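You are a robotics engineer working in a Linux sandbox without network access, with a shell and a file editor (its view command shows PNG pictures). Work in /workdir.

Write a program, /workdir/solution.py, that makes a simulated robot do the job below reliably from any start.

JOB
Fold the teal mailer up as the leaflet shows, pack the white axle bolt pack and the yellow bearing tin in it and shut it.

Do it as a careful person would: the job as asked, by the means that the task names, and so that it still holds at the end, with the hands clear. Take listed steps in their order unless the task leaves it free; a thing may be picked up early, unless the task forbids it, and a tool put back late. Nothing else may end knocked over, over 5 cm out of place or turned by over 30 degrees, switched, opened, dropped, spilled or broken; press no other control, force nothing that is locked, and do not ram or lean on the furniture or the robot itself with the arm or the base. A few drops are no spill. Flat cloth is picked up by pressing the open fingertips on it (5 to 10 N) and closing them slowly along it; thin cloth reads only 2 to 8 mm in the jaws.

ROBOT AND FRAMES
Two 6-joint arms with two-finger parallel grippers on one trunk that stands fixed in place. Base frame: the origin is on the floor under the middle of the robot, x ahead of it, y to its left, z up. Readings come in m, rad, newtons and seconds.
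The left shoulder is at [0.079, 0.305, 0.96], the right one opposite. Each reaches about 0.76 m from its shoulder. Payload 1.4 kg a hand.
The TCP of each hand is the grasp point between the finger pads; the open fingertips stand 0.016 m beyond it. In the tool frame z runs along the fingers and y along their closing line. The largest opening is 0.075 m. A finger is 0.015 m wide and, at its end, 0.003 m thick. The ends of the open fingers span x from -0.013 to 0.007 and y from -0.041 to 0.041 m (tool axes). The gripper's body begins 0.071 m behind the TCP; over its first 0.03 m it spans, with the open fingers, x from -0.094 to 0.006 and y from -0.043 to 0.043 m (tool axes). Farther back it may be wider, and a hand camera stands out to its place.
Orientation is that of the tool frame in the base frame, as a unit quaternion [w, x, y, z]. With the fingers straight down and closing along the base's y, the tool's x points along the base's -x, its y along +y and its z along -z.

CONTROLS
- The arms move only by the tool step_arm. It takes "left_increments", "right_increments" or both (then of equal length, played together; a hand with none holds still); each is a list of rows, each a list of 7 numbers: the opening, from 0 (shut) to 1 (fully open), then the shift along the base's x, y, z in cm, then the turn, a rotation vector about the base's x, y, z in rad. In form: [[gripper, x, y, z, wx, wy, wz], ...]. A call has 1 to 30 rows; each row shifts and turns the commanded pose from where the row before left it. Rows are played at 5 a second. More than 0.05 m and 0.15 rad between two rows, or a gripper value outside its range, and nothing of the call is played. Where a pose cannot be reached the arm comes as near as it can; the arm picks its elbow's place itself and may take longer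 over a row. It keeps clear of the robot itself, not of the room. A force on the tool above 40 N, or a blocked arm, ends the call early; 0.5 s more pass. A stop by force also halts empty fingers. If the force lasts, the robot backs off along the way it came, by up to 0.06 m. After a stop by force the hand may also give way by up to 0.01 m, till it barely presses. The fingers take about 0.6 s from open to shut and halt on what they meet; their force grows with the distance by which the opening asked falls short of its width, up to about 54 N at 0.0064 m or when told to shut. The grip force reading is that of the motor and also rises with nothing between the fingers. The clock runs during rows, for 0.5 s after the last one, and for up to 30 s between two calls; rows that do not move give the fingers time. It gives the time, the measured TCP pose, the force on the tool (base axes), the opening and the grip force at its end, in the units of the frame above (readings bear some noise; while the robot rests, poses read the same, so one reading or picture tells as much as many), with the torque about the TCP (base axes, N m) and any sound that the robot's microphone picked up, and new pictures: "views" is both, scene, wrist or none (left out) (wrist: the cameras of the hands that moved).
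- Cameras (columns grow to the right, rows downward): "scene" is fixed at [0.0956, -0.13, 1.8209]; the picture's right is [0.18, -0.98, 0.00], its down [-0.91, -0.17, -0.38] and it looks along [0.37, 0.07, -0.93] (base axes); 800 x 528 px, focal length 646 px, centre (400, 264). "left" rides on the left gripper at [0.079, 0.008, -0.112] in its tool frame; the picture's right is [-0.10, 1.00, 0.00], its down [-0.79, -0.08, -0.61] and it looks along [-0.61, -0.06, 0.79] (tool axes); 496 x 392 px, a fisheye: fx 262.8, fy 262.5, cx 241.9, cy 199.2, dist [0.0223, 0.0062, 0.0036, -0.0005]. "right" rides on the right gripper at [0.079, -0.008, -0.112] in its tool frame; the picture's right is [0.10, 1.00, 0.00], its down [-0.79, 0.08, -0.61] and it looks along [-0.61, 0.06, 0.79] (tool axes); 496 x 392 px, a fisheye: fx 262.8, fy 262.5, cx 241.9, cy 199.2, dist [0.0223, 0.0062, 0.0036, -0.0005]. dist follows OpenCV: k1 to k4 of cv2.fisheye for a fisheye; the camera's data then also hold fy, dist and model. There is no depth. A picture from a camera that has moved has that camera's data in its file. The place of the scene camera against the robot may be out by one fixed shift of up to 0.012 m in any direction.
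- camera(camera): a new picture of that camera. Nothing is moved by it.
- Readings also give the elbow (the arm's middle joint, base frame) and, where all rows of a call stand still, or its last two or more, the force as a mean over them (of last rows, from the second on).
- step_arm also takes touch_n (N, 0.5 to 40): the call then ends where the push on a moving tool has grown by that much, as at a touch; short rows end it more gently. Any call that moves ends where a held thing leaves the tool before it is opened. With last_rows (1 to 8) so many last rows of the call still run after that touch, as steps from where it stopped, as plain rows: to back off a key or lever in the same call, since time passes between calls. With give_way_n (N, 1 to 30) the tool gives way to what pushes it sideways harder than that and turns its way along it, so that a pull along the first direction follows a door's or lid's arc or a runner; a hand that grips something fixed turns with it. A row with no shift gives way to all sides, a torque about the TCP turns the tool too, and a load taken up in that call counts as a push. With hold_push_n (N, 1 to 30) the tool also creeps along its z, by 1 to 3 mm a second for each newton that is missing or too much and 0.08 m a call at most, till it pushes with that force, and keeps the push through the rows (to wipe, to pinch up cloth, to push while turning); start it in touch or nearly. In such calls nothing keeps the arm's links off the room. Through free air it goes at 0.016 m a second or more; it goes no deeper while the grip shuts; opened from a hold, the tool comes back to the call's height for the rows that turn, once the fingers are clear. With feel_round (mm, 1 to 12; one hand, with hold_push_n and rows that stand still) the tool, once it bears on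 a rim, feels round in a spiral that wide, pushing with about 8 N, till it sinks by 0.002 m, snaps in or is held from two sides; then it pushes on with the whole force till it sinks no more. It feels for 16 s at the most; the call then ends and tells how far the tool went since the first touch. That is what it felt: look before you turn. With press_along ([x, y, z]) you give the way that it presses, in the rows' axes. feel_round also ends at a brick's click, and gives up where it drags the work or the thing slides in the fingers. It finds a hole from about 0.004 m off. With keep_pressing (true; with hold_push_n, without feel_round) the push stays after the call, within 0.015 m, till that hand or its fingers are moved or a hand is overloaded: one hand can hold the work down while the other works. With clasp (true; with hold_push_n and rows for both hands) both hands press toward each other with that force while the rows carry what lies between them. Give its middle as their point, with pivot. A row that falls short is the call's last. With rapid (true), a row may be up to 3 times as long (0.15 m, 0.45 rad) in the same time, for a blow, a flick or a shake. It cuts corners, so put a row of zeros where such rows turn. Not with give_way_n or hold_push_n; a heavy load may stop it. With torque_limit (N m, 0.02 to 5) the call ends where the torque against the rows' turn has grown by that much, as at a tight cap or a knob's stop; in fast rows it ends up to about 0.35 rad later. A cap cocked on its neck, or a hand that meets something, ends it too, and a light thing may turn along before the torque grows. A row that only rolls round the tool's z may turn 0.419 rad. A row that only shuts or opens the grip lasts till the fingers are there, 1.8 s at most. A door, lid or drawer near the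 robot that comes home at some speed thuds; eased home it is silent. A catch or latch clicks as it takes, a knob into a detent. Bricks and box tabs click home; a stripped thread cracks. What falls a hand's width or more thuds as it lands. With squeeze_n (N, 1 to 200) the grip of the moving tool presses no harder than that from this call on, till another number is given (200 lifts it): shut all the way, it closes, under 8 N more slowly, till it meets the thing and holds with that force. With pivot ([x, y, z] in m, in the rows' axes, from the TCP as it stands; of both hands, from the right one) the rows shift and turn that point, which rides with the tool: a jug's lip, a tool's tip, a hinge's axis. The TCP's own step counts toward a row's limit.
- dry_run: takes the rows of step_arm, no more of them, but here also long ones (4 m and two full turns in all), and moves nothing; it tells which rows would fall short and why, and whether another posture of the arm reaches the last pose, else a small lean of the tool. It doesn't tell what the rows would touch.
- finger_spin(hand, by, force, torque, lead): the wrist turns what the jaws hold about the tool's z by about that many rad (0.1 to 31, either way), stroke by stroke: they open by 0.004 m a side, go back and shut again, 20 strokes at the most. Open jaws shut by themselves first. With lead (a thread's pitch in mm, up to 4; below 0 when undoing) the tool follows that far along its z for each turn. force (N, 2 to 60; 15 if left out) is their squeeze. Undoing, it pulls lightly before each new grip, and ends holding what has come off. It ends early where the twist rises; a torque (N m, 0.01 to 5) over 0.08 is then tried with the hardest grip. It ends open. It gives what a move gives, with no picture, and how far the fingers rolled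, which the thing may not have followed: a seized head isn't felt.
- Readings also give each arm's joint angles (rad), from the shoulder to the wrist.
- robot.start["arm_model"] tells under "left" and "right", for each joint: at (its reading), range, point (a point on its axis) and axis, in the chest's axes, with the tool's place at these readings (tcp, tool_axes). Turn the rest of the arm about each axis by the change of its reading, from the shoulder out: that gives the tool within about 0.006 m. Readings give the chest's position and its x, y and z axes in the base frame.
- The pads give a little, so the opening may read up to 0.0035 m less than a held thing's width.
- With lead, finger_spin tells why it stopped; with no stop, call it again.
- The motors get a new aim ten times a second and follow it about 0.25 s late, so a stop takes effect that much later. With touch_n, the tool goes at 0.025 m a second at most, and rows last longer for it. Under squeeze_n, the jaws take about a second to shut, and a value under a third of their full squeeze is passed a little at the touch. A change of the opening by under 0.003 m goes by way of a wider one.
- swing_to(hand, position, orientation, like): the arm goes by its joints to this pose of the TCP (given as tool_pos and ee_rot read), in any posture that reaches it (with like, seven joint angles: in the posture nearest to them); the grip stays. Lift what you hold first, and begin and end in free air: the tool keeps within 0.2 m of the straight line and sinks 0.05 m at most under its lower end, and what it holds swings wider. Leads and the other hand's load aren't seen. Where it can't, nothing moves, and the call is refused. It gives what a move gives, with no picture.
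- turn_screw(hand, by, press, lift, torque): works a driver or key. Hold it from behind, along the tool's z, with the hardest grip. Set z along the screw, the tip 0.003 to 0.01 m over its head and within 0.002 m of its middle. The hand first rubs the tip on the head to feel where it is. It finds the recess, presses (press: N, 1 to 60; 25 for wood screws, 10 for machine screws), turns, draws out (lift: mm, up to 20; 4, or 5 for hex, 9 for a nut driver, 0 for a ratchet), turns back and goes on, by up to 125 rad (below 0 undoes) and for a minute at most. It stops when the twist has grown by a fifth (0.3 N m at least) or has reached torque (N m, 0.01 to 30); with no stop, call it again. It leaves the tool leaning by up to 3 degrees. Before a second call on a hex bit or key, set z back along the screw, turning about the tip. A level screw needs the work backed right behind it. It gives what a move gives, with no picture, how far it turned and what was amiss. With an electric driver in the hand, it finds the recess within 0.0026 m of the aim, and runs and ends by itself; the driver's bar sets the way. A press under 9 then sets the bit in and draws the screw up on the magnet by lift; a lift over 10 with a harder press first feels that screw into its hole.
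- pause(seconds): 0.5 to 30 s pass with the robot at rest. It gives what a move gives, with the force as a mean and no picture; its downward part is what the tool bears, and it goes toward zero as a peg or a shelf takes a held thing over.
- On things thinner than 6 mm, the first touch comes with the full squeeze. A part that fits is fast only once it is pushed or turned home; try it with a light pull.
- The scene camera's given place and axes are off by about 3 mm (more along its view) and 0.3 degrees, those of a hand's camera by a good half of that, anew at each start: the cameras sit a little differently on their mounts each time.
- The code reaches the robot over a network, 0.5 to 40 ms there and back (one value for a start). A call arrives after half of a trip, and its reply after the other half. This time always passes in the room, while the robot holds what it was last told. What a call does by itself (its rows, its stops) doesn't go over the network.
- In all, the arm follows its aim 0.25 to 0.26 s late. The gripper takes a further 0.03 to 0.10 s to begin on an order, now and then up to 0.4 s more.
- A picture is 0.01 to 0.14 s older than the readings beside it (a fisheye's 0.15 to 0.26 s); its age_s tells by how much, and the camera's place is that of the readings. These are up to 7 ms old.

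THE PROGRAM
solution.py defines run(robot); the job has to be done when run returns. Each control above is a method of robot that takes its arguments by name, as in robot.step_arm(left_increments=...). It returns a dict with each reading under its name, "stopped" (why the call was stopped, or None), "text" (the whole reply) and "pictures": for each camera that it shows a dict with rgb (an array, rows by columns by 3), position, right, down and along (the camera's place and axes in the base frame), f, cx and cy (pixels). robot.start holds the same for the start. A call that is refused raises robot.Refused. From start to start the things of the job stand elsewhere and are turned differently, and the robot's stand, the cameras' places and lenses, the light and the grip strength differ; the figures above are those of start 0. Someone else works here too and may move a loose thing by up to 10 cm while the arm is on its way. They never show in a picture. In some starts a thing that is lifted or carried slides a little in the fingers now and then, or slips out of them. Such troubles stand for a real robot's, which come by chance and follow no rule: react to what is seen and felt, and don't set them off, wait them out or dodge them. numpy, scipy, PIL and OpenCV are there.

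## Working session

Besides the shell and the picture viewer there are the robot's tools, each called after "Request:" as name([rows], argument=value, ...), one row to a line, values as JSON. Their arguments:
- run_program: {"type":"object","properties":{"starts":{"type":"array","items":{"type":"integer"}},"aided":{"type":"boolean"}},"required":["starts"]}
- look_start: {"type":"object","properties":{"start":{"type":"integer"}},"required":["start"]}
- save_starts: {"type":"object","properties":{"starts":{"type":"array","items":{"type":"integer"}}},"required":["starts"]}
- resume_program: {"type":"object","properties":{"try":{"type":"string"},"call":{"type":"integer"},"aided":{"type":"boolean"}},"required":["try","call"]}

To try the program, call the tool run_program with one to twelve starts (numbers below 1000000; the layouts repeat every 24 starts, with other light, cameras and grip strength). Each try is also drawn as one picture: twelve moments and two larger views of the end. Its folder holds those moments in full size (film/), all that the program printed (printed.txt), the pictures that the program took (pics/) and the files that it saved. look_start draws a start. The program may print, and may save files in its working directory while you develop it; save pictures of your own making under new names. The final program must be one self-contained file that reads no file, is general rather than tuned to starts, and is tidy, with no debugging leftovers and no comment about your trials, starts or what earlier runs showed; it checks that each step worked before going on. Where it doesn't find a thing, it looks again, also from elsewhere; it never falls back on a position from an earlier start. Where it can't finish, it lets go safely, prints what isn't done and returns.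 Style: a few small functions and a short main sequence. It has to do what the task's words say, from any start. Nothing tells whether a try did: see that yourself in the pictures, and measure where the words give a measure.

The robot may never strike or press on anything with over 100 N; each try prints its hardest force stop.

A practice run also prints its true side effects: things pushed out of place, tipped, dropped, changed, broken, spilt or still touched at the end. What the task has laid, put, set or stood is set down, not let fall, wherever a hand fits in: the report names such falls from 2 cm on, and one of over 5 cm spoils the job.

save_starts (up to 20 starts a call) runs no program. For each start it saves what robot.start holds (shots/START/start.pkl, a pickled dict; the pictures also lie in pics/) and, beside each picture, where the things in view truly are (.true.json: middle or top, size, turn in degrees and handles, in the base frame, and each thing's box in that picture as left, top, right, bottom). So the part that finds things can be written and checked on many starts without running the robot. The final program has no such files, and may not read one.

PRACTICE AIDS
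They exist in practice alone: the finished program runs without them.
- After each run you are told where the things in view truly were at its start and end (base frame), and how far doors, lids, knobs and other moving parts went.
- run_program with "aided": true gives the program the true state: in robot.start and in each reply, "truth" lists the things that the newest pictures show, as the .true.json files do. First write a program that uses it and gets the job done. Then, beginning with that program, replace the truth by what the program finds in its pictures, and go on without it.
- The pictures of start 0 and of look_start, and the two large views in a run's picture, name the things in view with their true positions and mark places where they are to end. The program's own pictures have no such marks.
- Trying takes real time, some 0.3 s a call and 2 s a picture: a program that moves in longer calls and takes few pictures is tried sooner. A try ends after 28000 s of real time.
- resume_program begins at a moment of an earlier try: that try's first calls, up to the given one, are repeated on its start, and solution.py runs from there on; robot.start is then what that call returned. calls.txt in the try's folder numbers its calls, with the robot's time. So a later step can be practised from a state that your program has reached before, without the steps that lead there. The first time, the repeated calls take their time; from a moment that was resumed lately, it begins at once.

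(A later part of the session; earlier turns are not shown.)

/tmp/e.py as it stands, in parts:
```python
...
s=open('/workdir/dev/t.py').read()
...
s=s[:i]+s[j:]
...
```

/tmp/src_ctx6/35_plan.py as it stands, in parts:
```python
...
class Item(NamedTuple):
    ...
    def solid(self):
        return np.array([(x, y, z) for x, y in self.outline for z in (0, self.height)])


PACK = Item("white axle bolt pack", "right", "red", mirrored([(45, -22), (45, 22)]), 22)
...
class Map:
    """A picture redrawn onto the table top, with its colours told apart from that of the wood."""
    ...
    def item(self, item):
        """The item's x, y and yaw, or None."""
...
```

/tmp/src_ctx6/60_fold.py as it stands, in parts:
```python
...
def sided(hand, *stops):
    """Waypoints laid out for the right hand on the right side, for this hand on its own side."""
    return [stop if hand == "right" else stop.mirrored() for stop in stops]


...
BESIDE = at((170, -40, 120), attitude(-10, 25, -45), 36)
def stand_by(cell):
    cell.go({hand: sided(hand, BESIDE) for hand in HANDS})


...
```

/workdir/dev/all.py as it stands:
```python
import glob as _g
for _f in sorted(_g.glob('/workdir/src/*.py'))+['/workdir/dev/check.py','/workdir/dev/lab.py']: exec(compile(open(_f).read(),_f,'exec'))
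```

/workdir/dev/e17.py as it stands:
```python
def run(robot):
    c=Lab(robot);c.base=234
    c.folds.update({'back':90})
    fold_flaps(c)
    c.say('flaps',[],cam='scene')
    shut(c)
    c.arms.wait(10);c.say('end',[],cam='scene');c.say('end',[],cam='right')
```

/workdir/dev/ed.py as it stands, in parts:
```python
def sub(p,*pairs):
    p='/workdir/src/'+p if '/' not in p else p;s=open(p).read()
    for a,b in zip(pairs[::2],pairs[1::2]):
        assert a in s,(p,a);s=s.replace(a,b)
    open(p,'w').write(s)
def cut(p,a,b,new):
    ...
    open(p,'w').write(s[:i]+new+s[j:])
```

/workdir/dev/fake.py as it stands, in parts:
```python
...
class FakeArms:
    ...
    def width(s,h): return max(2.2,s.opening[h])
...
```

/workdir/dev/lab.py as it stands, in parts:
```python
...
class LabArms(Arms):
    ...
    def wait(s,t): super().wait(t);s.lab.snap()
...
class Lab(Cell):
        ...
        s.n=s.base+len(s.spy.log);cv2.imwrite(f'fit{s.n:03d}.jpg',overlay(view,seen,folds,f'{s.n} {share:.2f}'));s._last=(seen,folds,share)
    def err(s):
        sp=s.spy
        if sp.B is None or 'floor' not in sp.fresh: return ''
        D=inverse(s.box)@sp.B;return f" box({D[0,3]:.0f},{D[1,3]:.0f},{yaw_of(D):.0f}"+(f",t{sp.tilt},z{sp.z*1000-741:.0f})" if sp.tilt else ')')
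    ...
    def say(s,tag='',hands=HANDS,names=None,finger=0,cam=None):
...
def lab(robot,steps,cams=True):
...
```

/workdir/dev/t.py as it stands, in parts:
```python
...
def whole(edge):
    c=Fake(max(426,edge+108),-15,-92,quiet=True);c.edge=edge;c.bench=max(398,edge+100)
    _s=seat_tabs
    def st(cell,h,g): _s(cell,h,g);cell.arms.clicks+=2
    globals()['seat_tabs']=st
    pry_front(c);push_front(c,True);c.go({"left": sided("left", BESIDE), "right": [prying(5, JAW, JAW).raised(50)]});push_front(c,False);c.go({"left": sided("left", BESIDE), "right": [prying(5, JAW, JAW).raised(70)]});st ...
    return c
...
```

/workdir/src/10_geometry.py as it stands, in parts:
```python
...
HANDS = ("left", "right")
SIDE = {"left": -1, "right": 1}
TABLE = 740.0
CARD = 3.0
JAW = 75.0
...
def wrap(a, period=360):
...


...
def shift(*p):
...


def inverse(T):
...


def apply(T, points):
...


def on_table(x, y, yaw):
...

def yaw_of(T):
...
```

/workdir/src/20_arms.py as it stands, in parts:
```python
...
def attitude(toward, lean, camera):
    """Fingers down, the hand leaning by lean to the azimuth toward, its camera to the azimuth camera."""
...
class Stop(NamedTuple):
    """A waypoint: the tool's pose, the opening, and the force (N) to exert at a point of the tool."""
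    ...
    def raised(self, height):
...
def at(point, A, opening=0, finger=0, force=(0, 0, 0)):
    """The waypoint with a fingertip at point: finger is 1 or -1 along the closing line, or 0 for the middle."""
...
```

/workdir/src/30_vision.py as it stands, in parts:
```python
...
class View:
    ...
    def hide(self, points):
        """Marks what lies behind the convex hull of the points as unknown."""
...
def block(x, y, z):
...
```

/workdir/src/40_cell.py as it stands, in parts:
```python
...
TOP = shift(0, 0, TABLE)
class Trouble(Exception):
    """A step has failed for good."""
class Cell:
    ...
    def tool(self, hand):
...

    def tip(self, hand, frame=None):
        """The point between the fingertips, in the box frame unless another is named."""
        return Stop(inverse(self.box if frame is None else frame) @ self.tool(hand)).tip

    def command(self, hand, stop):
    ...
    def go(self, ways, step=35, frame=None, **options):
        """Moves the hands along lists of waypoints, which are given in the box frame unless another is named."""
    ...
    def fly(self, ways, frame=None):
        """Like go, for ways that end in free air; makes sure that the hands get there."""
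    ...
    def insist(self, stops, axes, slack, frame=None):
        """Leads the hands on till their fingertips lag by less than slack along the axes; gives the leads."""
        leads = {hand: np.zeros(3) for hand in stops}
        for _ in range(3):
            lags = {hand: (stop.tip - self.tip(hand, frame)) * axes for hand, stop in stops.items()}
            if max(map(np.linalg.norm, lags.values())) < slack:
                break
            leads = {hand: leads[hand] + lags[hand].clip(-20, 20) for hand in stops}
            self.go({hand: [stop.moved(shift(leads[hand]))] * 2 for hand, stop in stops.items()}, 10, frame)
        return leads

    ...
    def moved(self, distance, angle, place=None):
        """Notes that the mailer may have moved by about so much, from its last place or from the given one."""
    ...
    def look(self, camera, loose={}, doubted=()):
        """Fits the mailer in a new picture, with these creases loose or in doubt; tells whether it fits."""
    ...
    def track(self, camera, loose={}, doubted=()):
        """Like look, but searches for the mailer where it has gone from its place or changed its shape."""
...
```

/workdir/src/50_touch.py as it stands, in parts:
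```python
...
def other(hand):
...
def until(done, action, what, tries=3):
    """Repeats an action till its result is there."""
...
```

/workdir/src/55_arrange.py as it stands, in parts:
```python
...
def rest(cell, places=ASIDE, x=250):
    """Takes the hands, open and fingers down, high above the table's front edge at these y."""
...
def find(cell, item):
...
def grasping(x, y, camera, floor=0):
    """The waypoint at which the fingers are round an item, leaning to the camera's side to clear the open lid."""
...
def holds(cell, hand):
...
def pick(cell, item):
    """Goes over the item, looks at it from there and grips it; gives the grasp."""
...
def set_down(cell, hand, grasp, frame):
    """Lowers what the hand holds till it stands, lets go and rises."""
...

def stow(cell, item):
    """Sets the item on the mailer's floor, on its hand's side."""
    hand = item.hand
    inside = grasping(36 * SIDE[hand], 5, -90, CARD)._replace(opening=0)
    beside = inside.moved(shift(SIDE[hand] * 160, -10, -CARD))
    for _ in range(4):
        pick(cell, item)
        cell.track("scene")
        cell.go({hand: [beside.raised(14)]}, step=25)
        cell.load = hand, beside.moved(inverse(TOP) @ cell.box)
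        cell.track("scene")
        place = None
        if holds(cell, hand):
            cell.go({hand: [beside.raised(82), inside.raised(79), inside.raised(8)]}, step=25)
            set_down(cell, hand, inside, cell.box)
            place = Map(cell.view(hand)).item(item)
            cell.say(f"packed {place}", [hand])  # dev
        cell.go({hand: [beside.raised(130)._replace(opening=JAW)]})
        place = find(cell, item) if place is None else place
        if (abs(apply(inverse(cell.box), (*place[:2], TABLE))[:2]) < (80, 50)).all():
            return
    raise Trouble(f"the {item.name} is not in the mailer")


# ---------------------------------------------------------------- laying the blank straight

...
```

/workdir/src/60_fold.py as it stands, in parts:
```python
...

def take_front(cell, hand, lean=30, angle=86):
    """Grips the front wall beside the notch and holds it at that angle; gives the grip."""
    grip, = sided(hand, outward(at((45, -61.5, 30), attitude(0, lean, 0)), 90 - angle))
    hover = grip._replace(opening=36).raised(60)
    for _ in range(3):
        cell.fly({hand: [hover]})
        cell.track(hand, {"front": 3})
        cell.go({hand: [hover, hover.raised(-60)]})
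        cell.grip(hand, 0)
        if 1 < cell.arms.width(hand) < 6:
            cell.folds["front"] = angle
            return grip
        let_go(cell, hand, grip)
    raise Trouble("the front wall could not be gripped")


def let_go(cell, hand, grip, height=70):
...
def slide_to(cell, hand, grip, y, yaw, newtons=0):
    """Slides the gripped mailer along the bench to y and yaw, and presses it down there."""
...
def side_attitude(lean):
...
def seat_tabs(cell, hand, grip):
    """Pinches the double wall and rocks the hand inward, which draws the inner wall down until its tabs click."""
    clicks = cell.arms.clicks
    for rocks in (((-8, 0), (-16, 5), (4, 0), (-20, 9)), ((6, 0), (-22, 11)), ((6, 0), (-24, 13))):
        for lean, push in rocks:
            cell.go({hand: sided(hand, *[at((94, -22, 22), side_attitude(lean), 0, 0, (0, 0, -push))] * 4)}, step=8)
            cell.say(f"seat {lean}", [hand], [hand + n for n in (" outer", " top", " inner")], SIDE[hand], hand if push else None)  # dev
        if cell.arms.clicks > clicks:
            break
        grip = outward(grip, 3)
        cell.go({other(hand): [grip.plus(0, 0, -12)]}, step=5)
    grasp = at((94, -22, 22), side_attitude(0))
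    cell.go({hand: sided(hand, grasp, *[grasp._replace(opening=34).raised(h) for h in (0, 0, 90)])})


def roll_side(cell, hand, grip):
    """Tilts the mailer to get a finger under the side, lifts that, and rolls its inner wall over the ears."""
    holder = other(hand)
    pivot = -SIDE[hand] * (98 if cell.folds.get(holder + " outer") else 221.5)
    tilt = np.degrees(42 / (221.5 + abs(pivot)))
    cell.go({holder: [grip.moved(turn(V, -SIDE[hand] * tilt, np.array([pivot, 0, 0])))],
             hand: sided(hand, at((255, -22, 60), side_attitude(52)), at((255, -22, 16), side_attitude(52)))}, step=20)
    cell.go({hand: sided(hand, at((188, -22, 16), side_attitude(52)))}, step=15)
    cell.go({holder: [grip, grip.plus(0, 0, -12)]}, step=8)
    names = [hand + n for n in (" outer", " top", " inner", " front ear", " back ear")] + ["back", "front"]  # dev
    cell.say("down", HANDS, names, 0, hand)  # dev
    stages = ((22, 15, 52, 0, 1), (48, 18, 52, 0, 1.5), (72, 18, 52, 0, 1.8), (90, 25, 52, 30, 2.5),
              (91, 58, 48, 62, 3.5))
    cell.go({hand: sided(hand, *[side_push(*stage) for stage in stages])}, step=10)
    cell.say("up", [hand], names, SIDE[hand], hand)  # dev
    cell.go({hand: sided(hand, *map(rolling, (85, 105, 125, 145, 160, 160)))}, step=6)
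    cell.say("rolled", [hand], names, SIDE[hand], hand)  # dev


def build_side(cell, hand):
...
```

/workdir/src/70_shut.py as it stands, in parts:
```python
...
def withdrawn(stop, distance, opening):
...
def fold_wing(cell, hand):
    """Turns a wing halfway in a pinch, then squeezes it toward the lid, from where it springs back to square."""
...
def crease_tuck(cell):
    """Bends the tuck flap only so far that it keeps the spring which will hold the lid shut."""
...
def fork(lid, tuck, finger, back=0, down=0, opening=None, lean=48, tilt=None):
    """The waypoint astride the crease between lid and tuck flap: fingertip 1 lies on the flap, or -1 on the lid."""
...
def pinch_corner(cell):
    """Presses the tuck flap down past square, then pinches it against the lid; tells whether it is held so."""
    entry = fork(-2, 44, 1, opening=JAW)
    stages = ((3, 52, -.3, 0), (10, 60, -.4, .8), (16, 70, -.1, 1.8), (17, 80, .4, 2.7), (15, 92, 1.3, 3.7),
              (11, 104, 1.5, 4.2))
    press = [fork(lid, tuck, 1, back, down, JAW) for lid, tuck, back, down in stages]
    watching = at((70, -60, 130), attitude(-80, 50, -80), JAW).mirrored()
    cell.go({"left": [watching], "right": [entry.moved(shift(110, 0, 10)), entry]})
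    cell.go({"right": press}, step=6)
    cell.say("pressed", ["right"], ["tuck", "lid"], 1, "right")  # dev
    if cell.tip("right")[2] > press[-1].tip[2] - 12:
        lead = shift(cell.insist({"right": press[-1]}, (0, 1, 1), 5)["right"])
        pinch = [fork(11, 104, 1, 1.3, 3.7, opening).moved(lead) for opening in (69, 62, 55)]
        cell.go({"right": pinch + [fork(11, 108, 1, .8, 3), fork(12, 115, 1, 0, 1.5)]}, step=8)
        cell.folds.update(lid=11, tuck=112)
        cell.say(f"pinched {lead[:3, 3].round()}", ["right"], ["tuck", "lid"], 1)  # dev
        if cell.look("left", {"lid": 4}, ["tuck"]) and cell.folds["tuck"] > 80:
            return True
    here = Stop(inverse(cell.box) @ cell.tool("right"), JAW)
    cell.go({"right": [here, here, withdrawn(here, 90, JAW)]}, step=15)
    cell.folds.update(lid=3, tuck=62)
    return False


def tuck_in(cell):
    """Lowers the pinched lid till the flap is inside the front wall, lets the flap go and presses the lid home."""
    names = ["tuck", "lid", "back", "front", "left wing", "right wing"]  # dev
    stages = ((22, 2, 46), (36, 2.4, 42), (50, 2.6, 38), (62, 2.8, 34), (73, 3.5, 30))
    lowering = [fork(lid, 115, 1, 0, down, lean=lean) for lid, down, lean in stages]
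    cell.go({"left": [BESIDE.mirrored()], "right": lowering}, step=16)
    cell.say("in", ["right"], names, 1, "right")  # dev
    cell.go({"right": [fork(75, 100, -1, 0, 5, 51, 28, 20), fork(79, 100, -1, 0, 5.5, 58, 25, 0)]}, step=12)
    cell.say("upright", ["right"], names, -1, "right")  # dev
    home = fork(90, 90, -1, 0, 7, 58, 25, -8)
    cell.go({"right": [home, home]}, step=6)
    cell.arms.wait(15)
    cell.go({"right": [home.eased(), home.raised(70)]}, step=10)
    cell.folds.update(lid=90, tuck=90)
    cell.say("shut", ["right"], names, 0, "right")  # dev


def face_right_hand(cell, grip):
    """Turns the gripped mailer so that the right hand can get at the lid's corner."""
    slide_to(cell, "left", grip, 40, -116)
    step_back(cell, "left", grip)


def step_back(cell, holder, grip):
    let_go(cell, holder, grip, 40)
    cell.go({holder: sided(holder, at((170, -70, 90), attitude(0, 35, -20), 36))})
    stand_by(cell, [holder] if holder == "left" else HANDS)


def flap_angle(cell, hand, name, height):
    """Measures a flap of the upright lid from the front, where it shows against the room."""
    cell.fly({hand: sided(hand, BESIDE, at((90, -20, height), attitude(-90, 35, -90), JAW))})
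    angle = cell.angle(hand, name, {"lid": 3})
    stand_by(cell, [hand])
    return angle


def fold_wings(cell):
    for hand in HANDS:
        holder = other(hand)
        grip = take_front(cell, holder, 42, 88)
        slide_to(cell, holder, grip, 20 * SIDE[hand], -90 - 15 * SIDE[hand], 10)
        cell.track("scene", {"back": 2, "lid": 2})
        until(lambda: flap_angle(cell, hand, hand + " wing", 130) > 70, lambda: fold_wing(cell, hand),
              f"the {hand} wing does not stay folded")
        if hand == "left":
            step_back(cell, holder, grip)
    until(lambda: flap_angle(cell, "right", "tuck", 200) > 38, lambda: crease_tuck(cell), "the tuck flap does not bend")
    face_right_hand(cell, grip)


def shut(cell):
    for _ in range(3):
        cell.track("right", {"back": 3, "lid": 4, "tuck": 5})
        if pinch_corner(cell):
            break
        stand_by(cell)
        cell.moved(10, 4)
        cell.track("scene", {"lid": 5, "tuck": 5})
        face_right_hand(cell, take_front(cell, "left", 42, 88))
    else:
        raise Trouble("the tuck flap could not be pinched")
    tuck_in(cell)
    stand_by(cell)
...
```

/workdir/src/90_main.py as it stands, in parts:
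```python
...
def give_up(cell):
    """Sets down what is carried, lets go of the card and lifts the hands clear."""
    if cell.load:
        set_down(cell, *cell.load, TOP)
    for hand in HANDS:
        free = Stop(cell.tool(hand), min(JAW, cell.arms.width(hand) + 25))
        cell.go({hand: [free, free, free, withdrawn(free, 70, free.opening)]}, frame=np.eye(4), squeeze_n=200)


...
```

View /tmp/m.jpg

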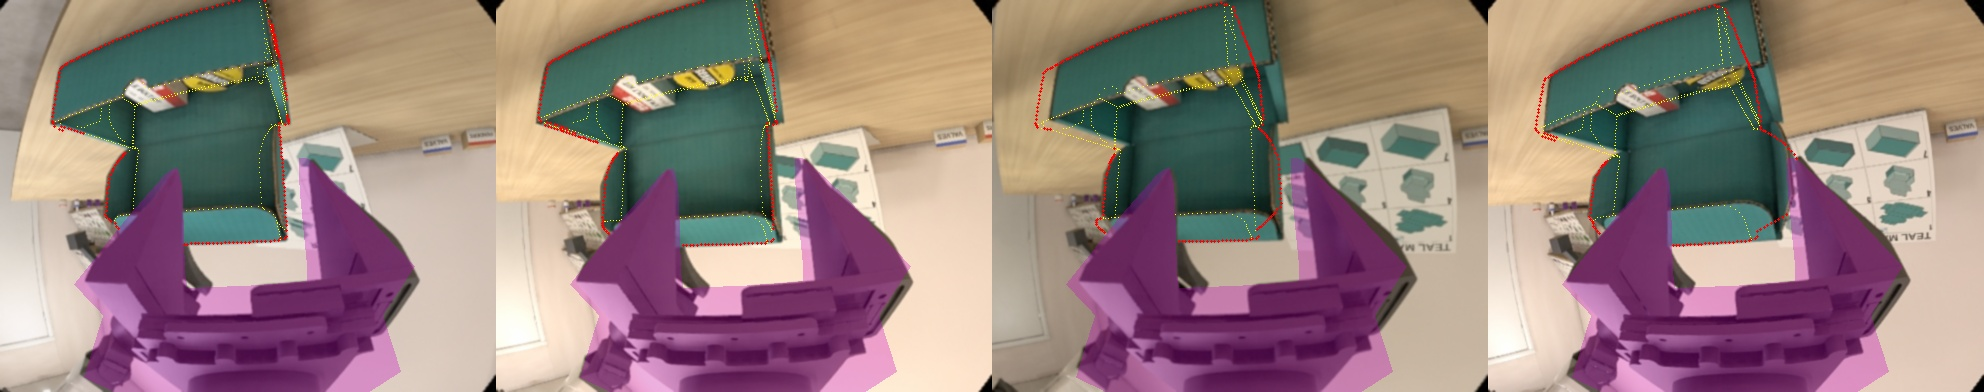

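```bash
cd /workdir; grep -h -A1 " end:" runs/05[79]_*/log.txt | grep -o "lid:[0-9]*([0-9]*)" | tr '\n' ' '; echo; cat dev/ed.py dev/fake.py; python3 dev/t.py 220 > /tmp/t220_old.txt; python3 dev/t.py 328 > /tmp/t328_old.txt; wc -l /tmp/t*_old.txt; tail -n 22 /tmp/t328_old.txt | cut -c1-200
```

```text
lid:86(91) lid:87(91) lid:86(91) lid:86(91) lid:87(91) lid:86(91) lid:86(91) lid:87(91) lid:86(91) lid:89(91) lid:87(91) lid:86(91) lid:85(91) lid:86(91) lid:86(91) lid:86(91) lid:82(80) lid:86(91) lid:87(91) lid:88(91) 
def sub(p,*pairs):
    p='/workdir/src/'+p if '/' not in p else p;s=open(p).read()
    for a,b in zip(pairs[::2],pairs[1::2]):
        assert a in s,(p,a);s=s.replace(a,b)
    open(p,'w').write(s)
def cut(p,a,b,new):
    p='/workdir/src/'+p if '/' not in p else p;s=open(p).read();i=s.index(a);j=s.index(b,i) if b else len(s)
    open(p,'w').write(s[:i]+new+s[j:])
# offline run of the job's motions: joint room and clearances (dev only)
import sys
_REC={}
def _wrap(f):
    def g(panel,folds,*a,**k):
        st=f(panel,folds,*a,**k);_REC[st.pose.round(3).tobytes()]=dict(folds);_REC[st.mirrored().pose.round(3).tobytes()]={n.replace('right','left'):v for n,v in folds.items()};return st
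    return g
pushing=_wrap(pushing);scooping=_wrap(scooping)
class FakeArms:
    def __init__(s): s.opening={h:75 for h in HANDS};s.clicks=0
    def wait(s,t): pass
    def push(s,h): return np.zeros(3)
    def width(s,h): return max(2.2,s.opening[h])
class Fake:
    def __init__(s,x=430,y=0,yaw=-90,folds={},lim=8,quiet=False):
        s.place=np.array([x,y,yaw],float);s.bench=x;s.edge=x-100;s.folds=dict(folds);s.now=dict(folds);s.arms=FakeArms();s.lim=lim;s.quiet=quiet;s.frames=[];s._f=dict(folds)
        s.T={h:s.box@at((SIDE[h]*200,-30,150),attitude(90-90*SIDE[h],20,-90)).pose for h in HANDS}
    @property
    def box(s): return on_table(*s.place)
    def tool(s,h): return s.T[h]
    def tip(s,h,f=None): return Stop(inverse(s.box if f is None else f)@s.T[h]).tip
    def look(s,*a,**k): return 1
    def insist(s,st,*a): return {h:np.zeros(3) for h in st}
    def check(s,*a,**k): return True
    def moved(s,a,b,p=None):
        if p is not None: s.place=np.array(p,float)
    def track(s,*a,**k): pass
    def angle(s,c,n,*a): return s.folds.get(n,0)
    def fly(s,w,frame=None): s.go(w,frame=frame)
    def say(s,*a,**k): pass
    def grip(s,h,o,**k): s.arms.opening[h]=o
    def go(s,ways,step=35,frame=None,**o):
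        F=s.box if frame is None else frame;worst={}
        for n,v in s.folds.items():
            if s._f.get(n)!=v: s.now[n]=v
        s._f=dict(s.folds)
        def note(k,d,i):
            if k not in worst or d<worst[k][0]: worst[k]=(d,i)
        for i in range(max(map(len,ways.values()))):
            st={h:w[i].moved(F) for h,w in ways.items() if i<len(w)};rec=[_REC.get(w[i].pose.round(3).tobytes()) for h,w in ways.items() if i<len(w)]
            f0=dict(s.now)
            for r in rec:
                if r: s.now.update(r)
            n=max(1,min(8,int(max(max(np.linalg.norm(d[:3])/15,np.linalg.norm(d[3:])/10) for d in [difference(q.pose,s.T[h]) for h,q in st.items()]))))
            for h,q in st.items():
                s.arms.opening[h]=q.opening if q.opening is not None else s.arms.opening[h]
                note(h[0]+' room',100*joint_room(h,straining(h,q.pose,q.force,apply(q.pose,q.point))),i)
            for t in np.arange(1,n+1)/n:
                T={h:between(s.T[h],st[h].pose,t) if h in st else s.T[h] for h in HANDS};f={k:f0.get(k,0)+t*(v-f0.get(k,0)) for k,v in s.now.items()};PP=panel_poses(f);Wd={}
                for h in HANDS:
                    pts,names=hand_points(s.arms.opening[h]);w=apply(T[h],pts);sp=arm_spheres(h,T[h]);Wd[h]=(w,sp)
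                    if h not in st and not any(rec): continue
                    note(h[0]+' room',100*joint_room(h,T[h]),i)
                    far=np.array([m[0]!='f' or m[2] not in'01' for m in names]);j=np.argmin(np.where(far,w[:,2],9e9));note(f'{h[0]} table',w[j,2]-TABLE,f'{i}{names[j]}')
                    for m,(_,_,_,O) in PANELS.items():
                        Ti=inverse(F@PP[m]);q=apply(Ti,w);near=abs(q[:,2])<s.lim+2
                        if near.any():
                            d=poly_dist(q[near],O);j=np.argmin(d)
                            if m!='floor' or far[near][j]: note(f'{h[0]} {m}',d[j],f'{i}{names[near][j]}')
                        if len(sp): note(f'{h[0]} {m}',poly_dist(apply(Ti,sp),O).min()-38,f'{i}arm')
                from scipy.spatial import cKDTree as K
                (a,sa),(b,sb)=Wd.values();d=K(a).query(b)[0].min()
                if len(sa) and len(sb): d=min(d,K(sa).query(b)[0].min()-38,K(sb).query(a)[0].min()-38,K(sa).query(sb)[0].min()-76)
                note('hands',d,i)
            for h,q in st.items(): s.T[h]=q.pose
            s.frames.append((F,dict(s.now),{h:(s.T[h],s.arms.opening[h]) for h in HANDS}))
        fr=sys._getframe(1);fr=fr.f_back if fr.f_code.co_name in('press_down','lift_off','both') else fr
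        t=' '.join(f'[{k} {d:.0f} @{i}]' for k,(d,i) in worst.items() if d<(30 if k=='hands' else 15 if 'room' in k else s.lim))
        t=' '.join(f'[{k} {d:.0f} @{i}]' for k,(d,i) in worst.items() if d<(30 if k=='hands' else 15 if 'room' in k else s.lim) and not(s.quiet and str(i)[-3:] in("f-0","f+0")and d>-1.9))
        if t or not s.quiet: print(f'{fr.f_code.co_name}:{fr.f_lineno} ({len(s.frames)-1})',t)
        return True
    def show(s,idx,**k): cv2.imwrite('/tmp/v.png',np.hstack([draw(*s.frames[i],**k) for i in idx]))
  69 /tmp/t220_old.txt
  68 /tmp/t328_old.txt
 137 total
slide_to:96 (337) [r right top 7 @0f-3] [r right inner 7 @0f-3]
slide_to:97 (339) [r right top 6 @0f-3] [r right inner 6 @0f-3]
fold_wing:31 (341) [r right top 6 @1f-3] [r right inner 6 @1f-3]
fold_wing:34 (352) [r right top 6 @0f-3] [r right inner 6 @0f-3]
fold_wing:37 (360) [r right top 6 @0f-3] [r right inner 6 @0f-3]
fold_wing:38 (367) [l lid -1 @4f+1] [l tuck -1 @5f+3] [r right top 6 @0f-3] [r right inner 6 @0f-3]
fold_wing:42 (373) [l tuck -1 @0f+3] [l left wing -1 @0f+2] [r right top 6 @0f-3] [r right inner 6 @0f-3]
let_go:90 (380) [r right top 6 @0f-3] [r right inner 6 @0f-3]
take_front:79 (385) [l left top 6 @1f+3] [l left inner 6 @1f+3]
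slide_to:96 (386) [l left top 7 @0f+3] [l left inner 7 @0f+3]
slide_to:97 (388) [l left top 6 @0f+3] [l left inner 6 @0f+3]
fold_wing:31 (390) [l left top 6 @1f+3] [l left inner 6 @1f+3]
fold_wing:34 (401) [l left top 6 @0f+3] [l left inner 6 @0f+3]
fold_wing:37 (409) [l left top 6 @0f+3] [l left inner 6 @0f+3]
fold_wing:38 (416) [l left top 6 @0f+3] [l left inner 6 @0f+3] [r lid -1 @4f-1] [r tuck -1 @5f-3]
fold_wing:42 (422) [l left top 6 @0f+3] [l left inner 6 @0f+3] [r tuck -1 @0f-3] [r right wing -1 @0f-2]
crease_tuck:53 (434) [r room 13 @6] [l left top 6 @0f+3] [l left inner 6 @0f+3]
crease_tuck:57 (439) [l left top 6 @0f+3] [l left inner 6 @0f+3]
slide_to:96 (443) [l front -1 @0f-1] [l left top 7 @0f+3] [l left inner 7 @0f+3]
slide_to:97 (445) [l left top 6 @0f+3] [l left inner 6 @0f+3]
let_go:90 (449) [l left top 6 @0f+3] [l left inner 6 @0f+3]
tuck_in:101 (469) [r front 2 @4f+1]
```

```bash
cd /workdir; cp -r src dev/src_058; python3 - <<'E'
exec(open('dev/ed.py').read())
# present pose
sub('40_cell.py','''    def tip(self, hand, frame=None):
        """The point between the fingertips, in the box frame unless another is named."""
        return Stop(inverse(self.box if frame is None else frame) @ self.tool(hand)).tip
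''','''    def here(self, hand, opening=0, frame=None):
        """The waypoint at which the hand stands, in the box frame unless another is named."""
        return Stop(inverse(self.box if frame is None else frame) @ self.tool(hand), opening)
''','self.tip(hand, frame)','self.here(hand, 0, frame).tip')
# release of the side wall
sub('60_fold.py','''    grasp = at((94, -22, 22), side_attitude(0))
    cell.go({hand: sided(hand, grasp, *[grasp._replace(opening=34).raised(h) for h in (0, 0, 90)])})
''','''    tip, free = cell.here(hand).tip, cell.here(hand, 40)
    upright, = sided(hand, at(tip * (SIDE[hand], 1, 1), side_attitude(0), 40))
    cell.go({hand: [cell.here(hand), free, free, free, upright, upright.raised(90)]})
''','''def take_front(cell, hand, lean=30, angle=86):''','''def take_front(cell, hand, lean=30, angle=86, height=30):''','at((45, -61.5, 30), attitude(0, lean, 0))','at((45, -61.5, height), attitude(0, lean, 0))',
'at((255, -22, 16), side_attitude(52))','at((255, -22, 20), side_attitude(52))','at((188, -22, 16), side_attitude(52))','at((188, -22, 20), side_attitude(52))','np.degrees(42 / (221.5','np.degrees(44 / (221.5')
# stowing
cut('55_arrange.py','def stow(cell, item):','# ---------------------------------------------------------------- laying','''def bring_in(cell, item, inside):
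    """Carries the item, close above the table, to the mailer's side, then over the wall onto its floor."""
    hand = item.hand
    beside = inside.moved(shift(SIDE[hand] * 160, -10, -CARD))
    pick(cell, item)
    cell.track("scene")
    cell.go({hand: [beside.raised(14)]}, step=25)
    cell.load = hand, beside.moved(inverse(TOP) @ cell.box)
    cell.track("scene")
    if holds(cell, hand):
        cell.go({hand: [beside.raised(82), inside.raised(79), inside.raised(8)]}, step=25)
        set_down(cell, hand, inside, cell.box)
    else:
        cell.load = None
        cell.go({hand: [beside._replace(opening=JAW).raised(h) for h in (14, 14, 130)]})


def shift_inside(cell, item, place, inside):
    """Grips the item where it lies in the mailer and sets it down at its proper spot."""
    grasp = grasping(*place[:2], -90 + (wrap(place[2] + 90, 180) if item is PACK else 0), CARD)
    around = grasp._replace(opening=2 * item.solid[:, 1].max() + 19)
    cell.go({item.hand: [around.raised(115), around.raised(40), around]}, step=20)
    cell.grip(item.hand, 0)
    set_down(cell, item.hand, inside, cell.box)


def place_in_box(cell, item):
    """The item's u, v and yaw."""
    view = cell.view(item.hand)
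    view.hide(apply(cell.box, block((-98, 98), (-66, -58), (0, 62))))
    place = Map(view).item(item)
    x, y, yaw = find(cell, item) if place is None else place
    return np.array([*apply(inverse(cell.box), (x, y, TABLE))[:2], yaw - cell.place[2]])


def stow(cell, item):
    """Sets the item on the mailer's floor, on its hand's side, clear of where the wings and the tuck flap will go."""
    inside = grasping(36 * SIDE[item.hand], 5, -90, CARD)._replace(opening=0)
    place = None
    for _ in range(5):
        if place is None or (abs(place[:2]) > (98, 61.5)).any():
            bring_in(cell, item, cell.spoil(item, inside))  # dev
            continue_ = True  # dev
        else:
            shift_inside(cell, item, place, inside)
        place = place_in_box(cell, item)
        cell.say(f"packed {place.round()} {cell.truth(item)}", [item.hand])  # dev
        outline = apply(on_table(*place), item.solid)
        if abs(outline[:, 0]).max() < 84 and outline[:, 1].min() > -50 and place[1] < 50:
            return cell.go({item.hand: [inside.moved(shift(SIDE[item.hand] * 160, -10, 127))._replace(opening=JAW)]})
    raise Trouble(f"the {item.name} does not lie right in the mailer")


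''')
sub('55_arrange.py','''            bring_in(cell, item, cell.spoil(item, inside))  # dev
            continue_ = True  # dev
''','''            bring_in(cell, item, inside)
''','''    hand = item.hand
    beside = inside.moved''','''    hand = item.hand
    inside = cell.spoil(item, inside)  # dev
    beside = inside.moved''')
# shutting
sub('70_shut.py','''    cell.go({"left": [watching], "right": [entry.moved(shift(110, 0, 10)), entry]})
    cell.go({"right": press}, step=6)''','''    cell.go({"left": [watching], "right": [entry.moved(shift(u, 8, 14)) for u in (110, 0)]})
    cell.go({"right": [entry] + press}, step=6)''','cell.tip("right")[2]','cell.here("right").tip[2]',
'here = Stop(inverse(cell.box) @ cell.tool("right"), JAW)','here = cell.here("right", JAW)',
'''lets the flap go and presses the lid home."""''','''and lets the flap go."""''','is inside the front wall, and lets','is inside the front wall and lets',
'''    home = fork(90, 90, -1, 0, 7, 58, 25, -8)
    cell.go({"right": [home, home]}, step=6)
    cell.arms.wait(15)
''','''

def press_lid(cell):
    home = fork(90, 90, -1, 0, 8, 58, 25, -8)
    if cell.folds["lid"] > 70:
        cell.go({"right": [home.raised(70), home.raised(30)]})
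    cell.go({"right": [home, home]}, step=6)
    cell.arms.wait(15)
    cell.say("home", ["right"], None, -1)  # dev
''','cell.say("shut", ["right"], names, 0, "right")','cell.say("shut", ["right"], ["lid", "tuck"], 0, "right")')
cut('70_shut.py','def face_right_hand',None,'''def step_back(cell, holder, grip):
    let_go(cell, holder, grip, 40)
    cell.go({holder: sided(holder, at((170, -70, 90), attitude(0, 35, -20), 36))})
    stand_by(cell, [holder] if holder == "left" else HANDS)


def fold_flap(cell, hand, name, least, fold):
    """Folds a flap of the upright lid till it stays at the least angle, as seen from the front against the room."""
    tip, opening = ((90, -20, 200), JAW) if name == "tuck" else ((25, -30, 135), 0)
    eye = at(tip, attitude(-90, 35, -90), opening)

    def folded():
        cell.fly({hand: sided(hand, BESIDE, eye.moved(shift(0, -25, 0)), eye)})
        angle = cell.angle(hand, name, {"lid": 3})
        cell.fly({hand: sided(hand, eye.moved(shift(0, -25, 0)), BESIDE)})
        cell.look(hand, {"lid": 2})
        return angle > least

    if not folded():
        until(folded, fold, f"the {name} does not stay folded", 4)


def fold_flaps(cell):
    """Folds the lid's wings and its tuck flap, and turns the mailer so that the right hand gets at their corner."""
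    for hand in HANDS:
        holder = other(hand)
        grip = take_front(cell, holder, 42, 88, 38)
        slide_to(cell, holder, grip, 20 * SIDE[hand], -90 - 15 * SIDE[hand], 10)
        cell.track("scene", {"back": 2, "lid": 2})
        fold_flap(cell, hand, hand + " wing", 82, lambda: fold_wing(cell, hand))
        if hand == "right":
            fold_flap(cell, hand, "tuck", 42, lambda: crease_tuck(cell))
            slide_to(cell, holder, grip, 40, -116)
        step_back(cell, holder, grip)
    cell.track("right", {"back": 3, "lid": 4, "tuck": 5})


def shut(cell):
    for _ in range(4):
        if cell.folds["lid"] > 70:
            press_lid(cell)
        elif pinch_corner(cell):
            tuck_in(cell)
            press_lid(cell)
        stand_by(cell)
        cell.moved(8, 3)
        cell.say("end", [], None, 0, "scene")  # dev
        lid = cell.angle("right", "lid", {"front": 3})
        if lid > 83.5:
            return
        if lid < 20:
            cell.folds["tuck"] = 62
            fold_flaps(cell)
        elif lid <= 70:
            break
    raise Trouble("the lid does not stay shut")
''')
sub('90_main.py','fold_wings','fold_flaps','''        free = Stop(cell.tool(hand), min(JAW, cell.arms.width(hand) + 25))
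        cell.go({hand: [free, free, free, withdrawn(free, 70, free.opening)]}, frame=np.eye(4), squeeze_n=200)
''','''        free = cell.here(hand, min(JAW, cell.arms.width(hand) + 25))
        cell.go({hand: [free, free, free, withdrawn(free, 90, free.opening)]}, squeeze_n=200)
    rest(cell)
''')
sub('dev/fake.py','    def look(s','    def here(s,h,o=0,f=None): return Stop(inverse(s.box if f is None else f)@s.T[h],o)\n    def look(s')
sub('dev/t.py','fold_wings','fold_flaps',"build_side(c,'left');","build_side(c,'left');c.folds['lid']=0;")
sub('dev/lab.py','    def err(s):','''    spoiled=()
    def spoil(s,item,inside): return inside.moved(shift(0,-13,0)) if item.name[0] in s.spoiled else inside
    def truth(s,item):
        q=s.spy.things.get(item.name);return q and (apply(inverse(s.spy.B),1000*np.array(q['centre']))[:2].round().tolist(),round(wrap(q['yaw']-yaw_of(s.spy.B),180)))
    def err(s):''')
E
grep -n "\.tip(" src/*.py dev/lab.py; python3 dev/t.py 220 > /tmp/t220.txt; python3 dev/t.py 328 > /tmp/t328.txt; for e in 220 328; do echo "== $e"; diff <(sed 's/:[0-9]* ([0-9]*)//' /tmp/t${e}_old.txt) <(sed 's/:[0-9]* ([0-9]*)//' /tmp/t$e.txt) | grep "^>" | cut -c1-200; done
```

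```text
== 220
> seat_tabs [r right front ear -1 @0f-1] [r right top -1 @1f-3] [hands 8 @0]
> seat_tabs [l left front ear -1 @0f+1] [l left top -1 @1f+3] [hands 8 @0]
> fly [hands 28 @2]
> fly [hands 28 @0]
> fold_wing [l lid -1 @4f+1] [l tuck -1 @5f+3]
> fold_wing [l tuck -1 @0f+3] [l left wing -1 @0f+2]
> fly [hands 28 @2]
> fly [hands 28 @0]
> fly [hands 28 @2]
> fly [hands 28 @0]
> fold_wing [r lid -1 @4f-1] [r tuck -1 @5f-3]
> fold_wing [r tuck -1 @0f-3] [r right wing -1 @0f-2]
> fly [hands 28 @2]
> fly [hands 28 @0]
> crease_tuck [r room 9 @6]
> slide_to [l front -1 @0f-1]
== 328
> seat_tabs [r right front ear -1 @0f-1] [r right top -1 @1f-3] [hands 8 @0]
> seat_tabs [l left front ear -1 @0f+1] [l left top -1 @1f+3] [hands 8 @0]
> fly [hands 28 @2]
> fly [hands 28 @0]
> fold_wing [l lid -1 @4f+1] [l tuck -1 @5f+3]
> fold_wing [l tuck -1 @0f+3] [l left wing -1 @0f+2]
> fly [hands 28 @2]
> fly [hands 28 @0]
> fly [hands 28 @2]
> fly [hands 28 @0]
> fold_wing [r lid -1 @4f-1] [r tuck -1 @5f-3]
> fold_wing [r tuck -1 @0f-3] [r right wing -1 @0f-2]
> fly [hands 28 @2]
> fly [hands 28 @0]
> crease_tuck [r room 13 @6]
> slide_to [l front -1 @0f-1]
```

```bash
cd /workdir; ls dev src; wc -l src/*.py
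```

```text
dev:
all.py
base0.py
build.py
cam0.py
check.py
e1.py
e10.py
e11.py
e12.py
e13.py
e14.py
e15.py
e16.py
e17.py
e18.py
e19.py
e2.py
e20.py
e3.py
e4.py
e5.py
e6.py
e7.py
e8.py
e9.py
ed.py
fake.py
full.py
items.py
kin0.py
lab.py
lg.sh
mont.py
p1.py
peek.py
rect.py
reg.py
relook.py
sides.py
solution_058.py
src_058
t.py
x.sh

src:
10_geometry.py
20_arms.py
30_vision.py
35_plan.py
40_cell.py
50_touch.py
55_arrange.py
60_fold.py
70_shut.py
90_main.py
  129 src/10_geometry.py
  184 src/20_arms.py
  250 src/30_vision.py
   89 src/35_plan.py
  177 src/40_cell.py
   69 src/50_touch.py
  240 src/55_arrange.py
  296 src/60_fold.py
  174 src/70_shut.py
   39 src/90_main.py
 1647 total
```

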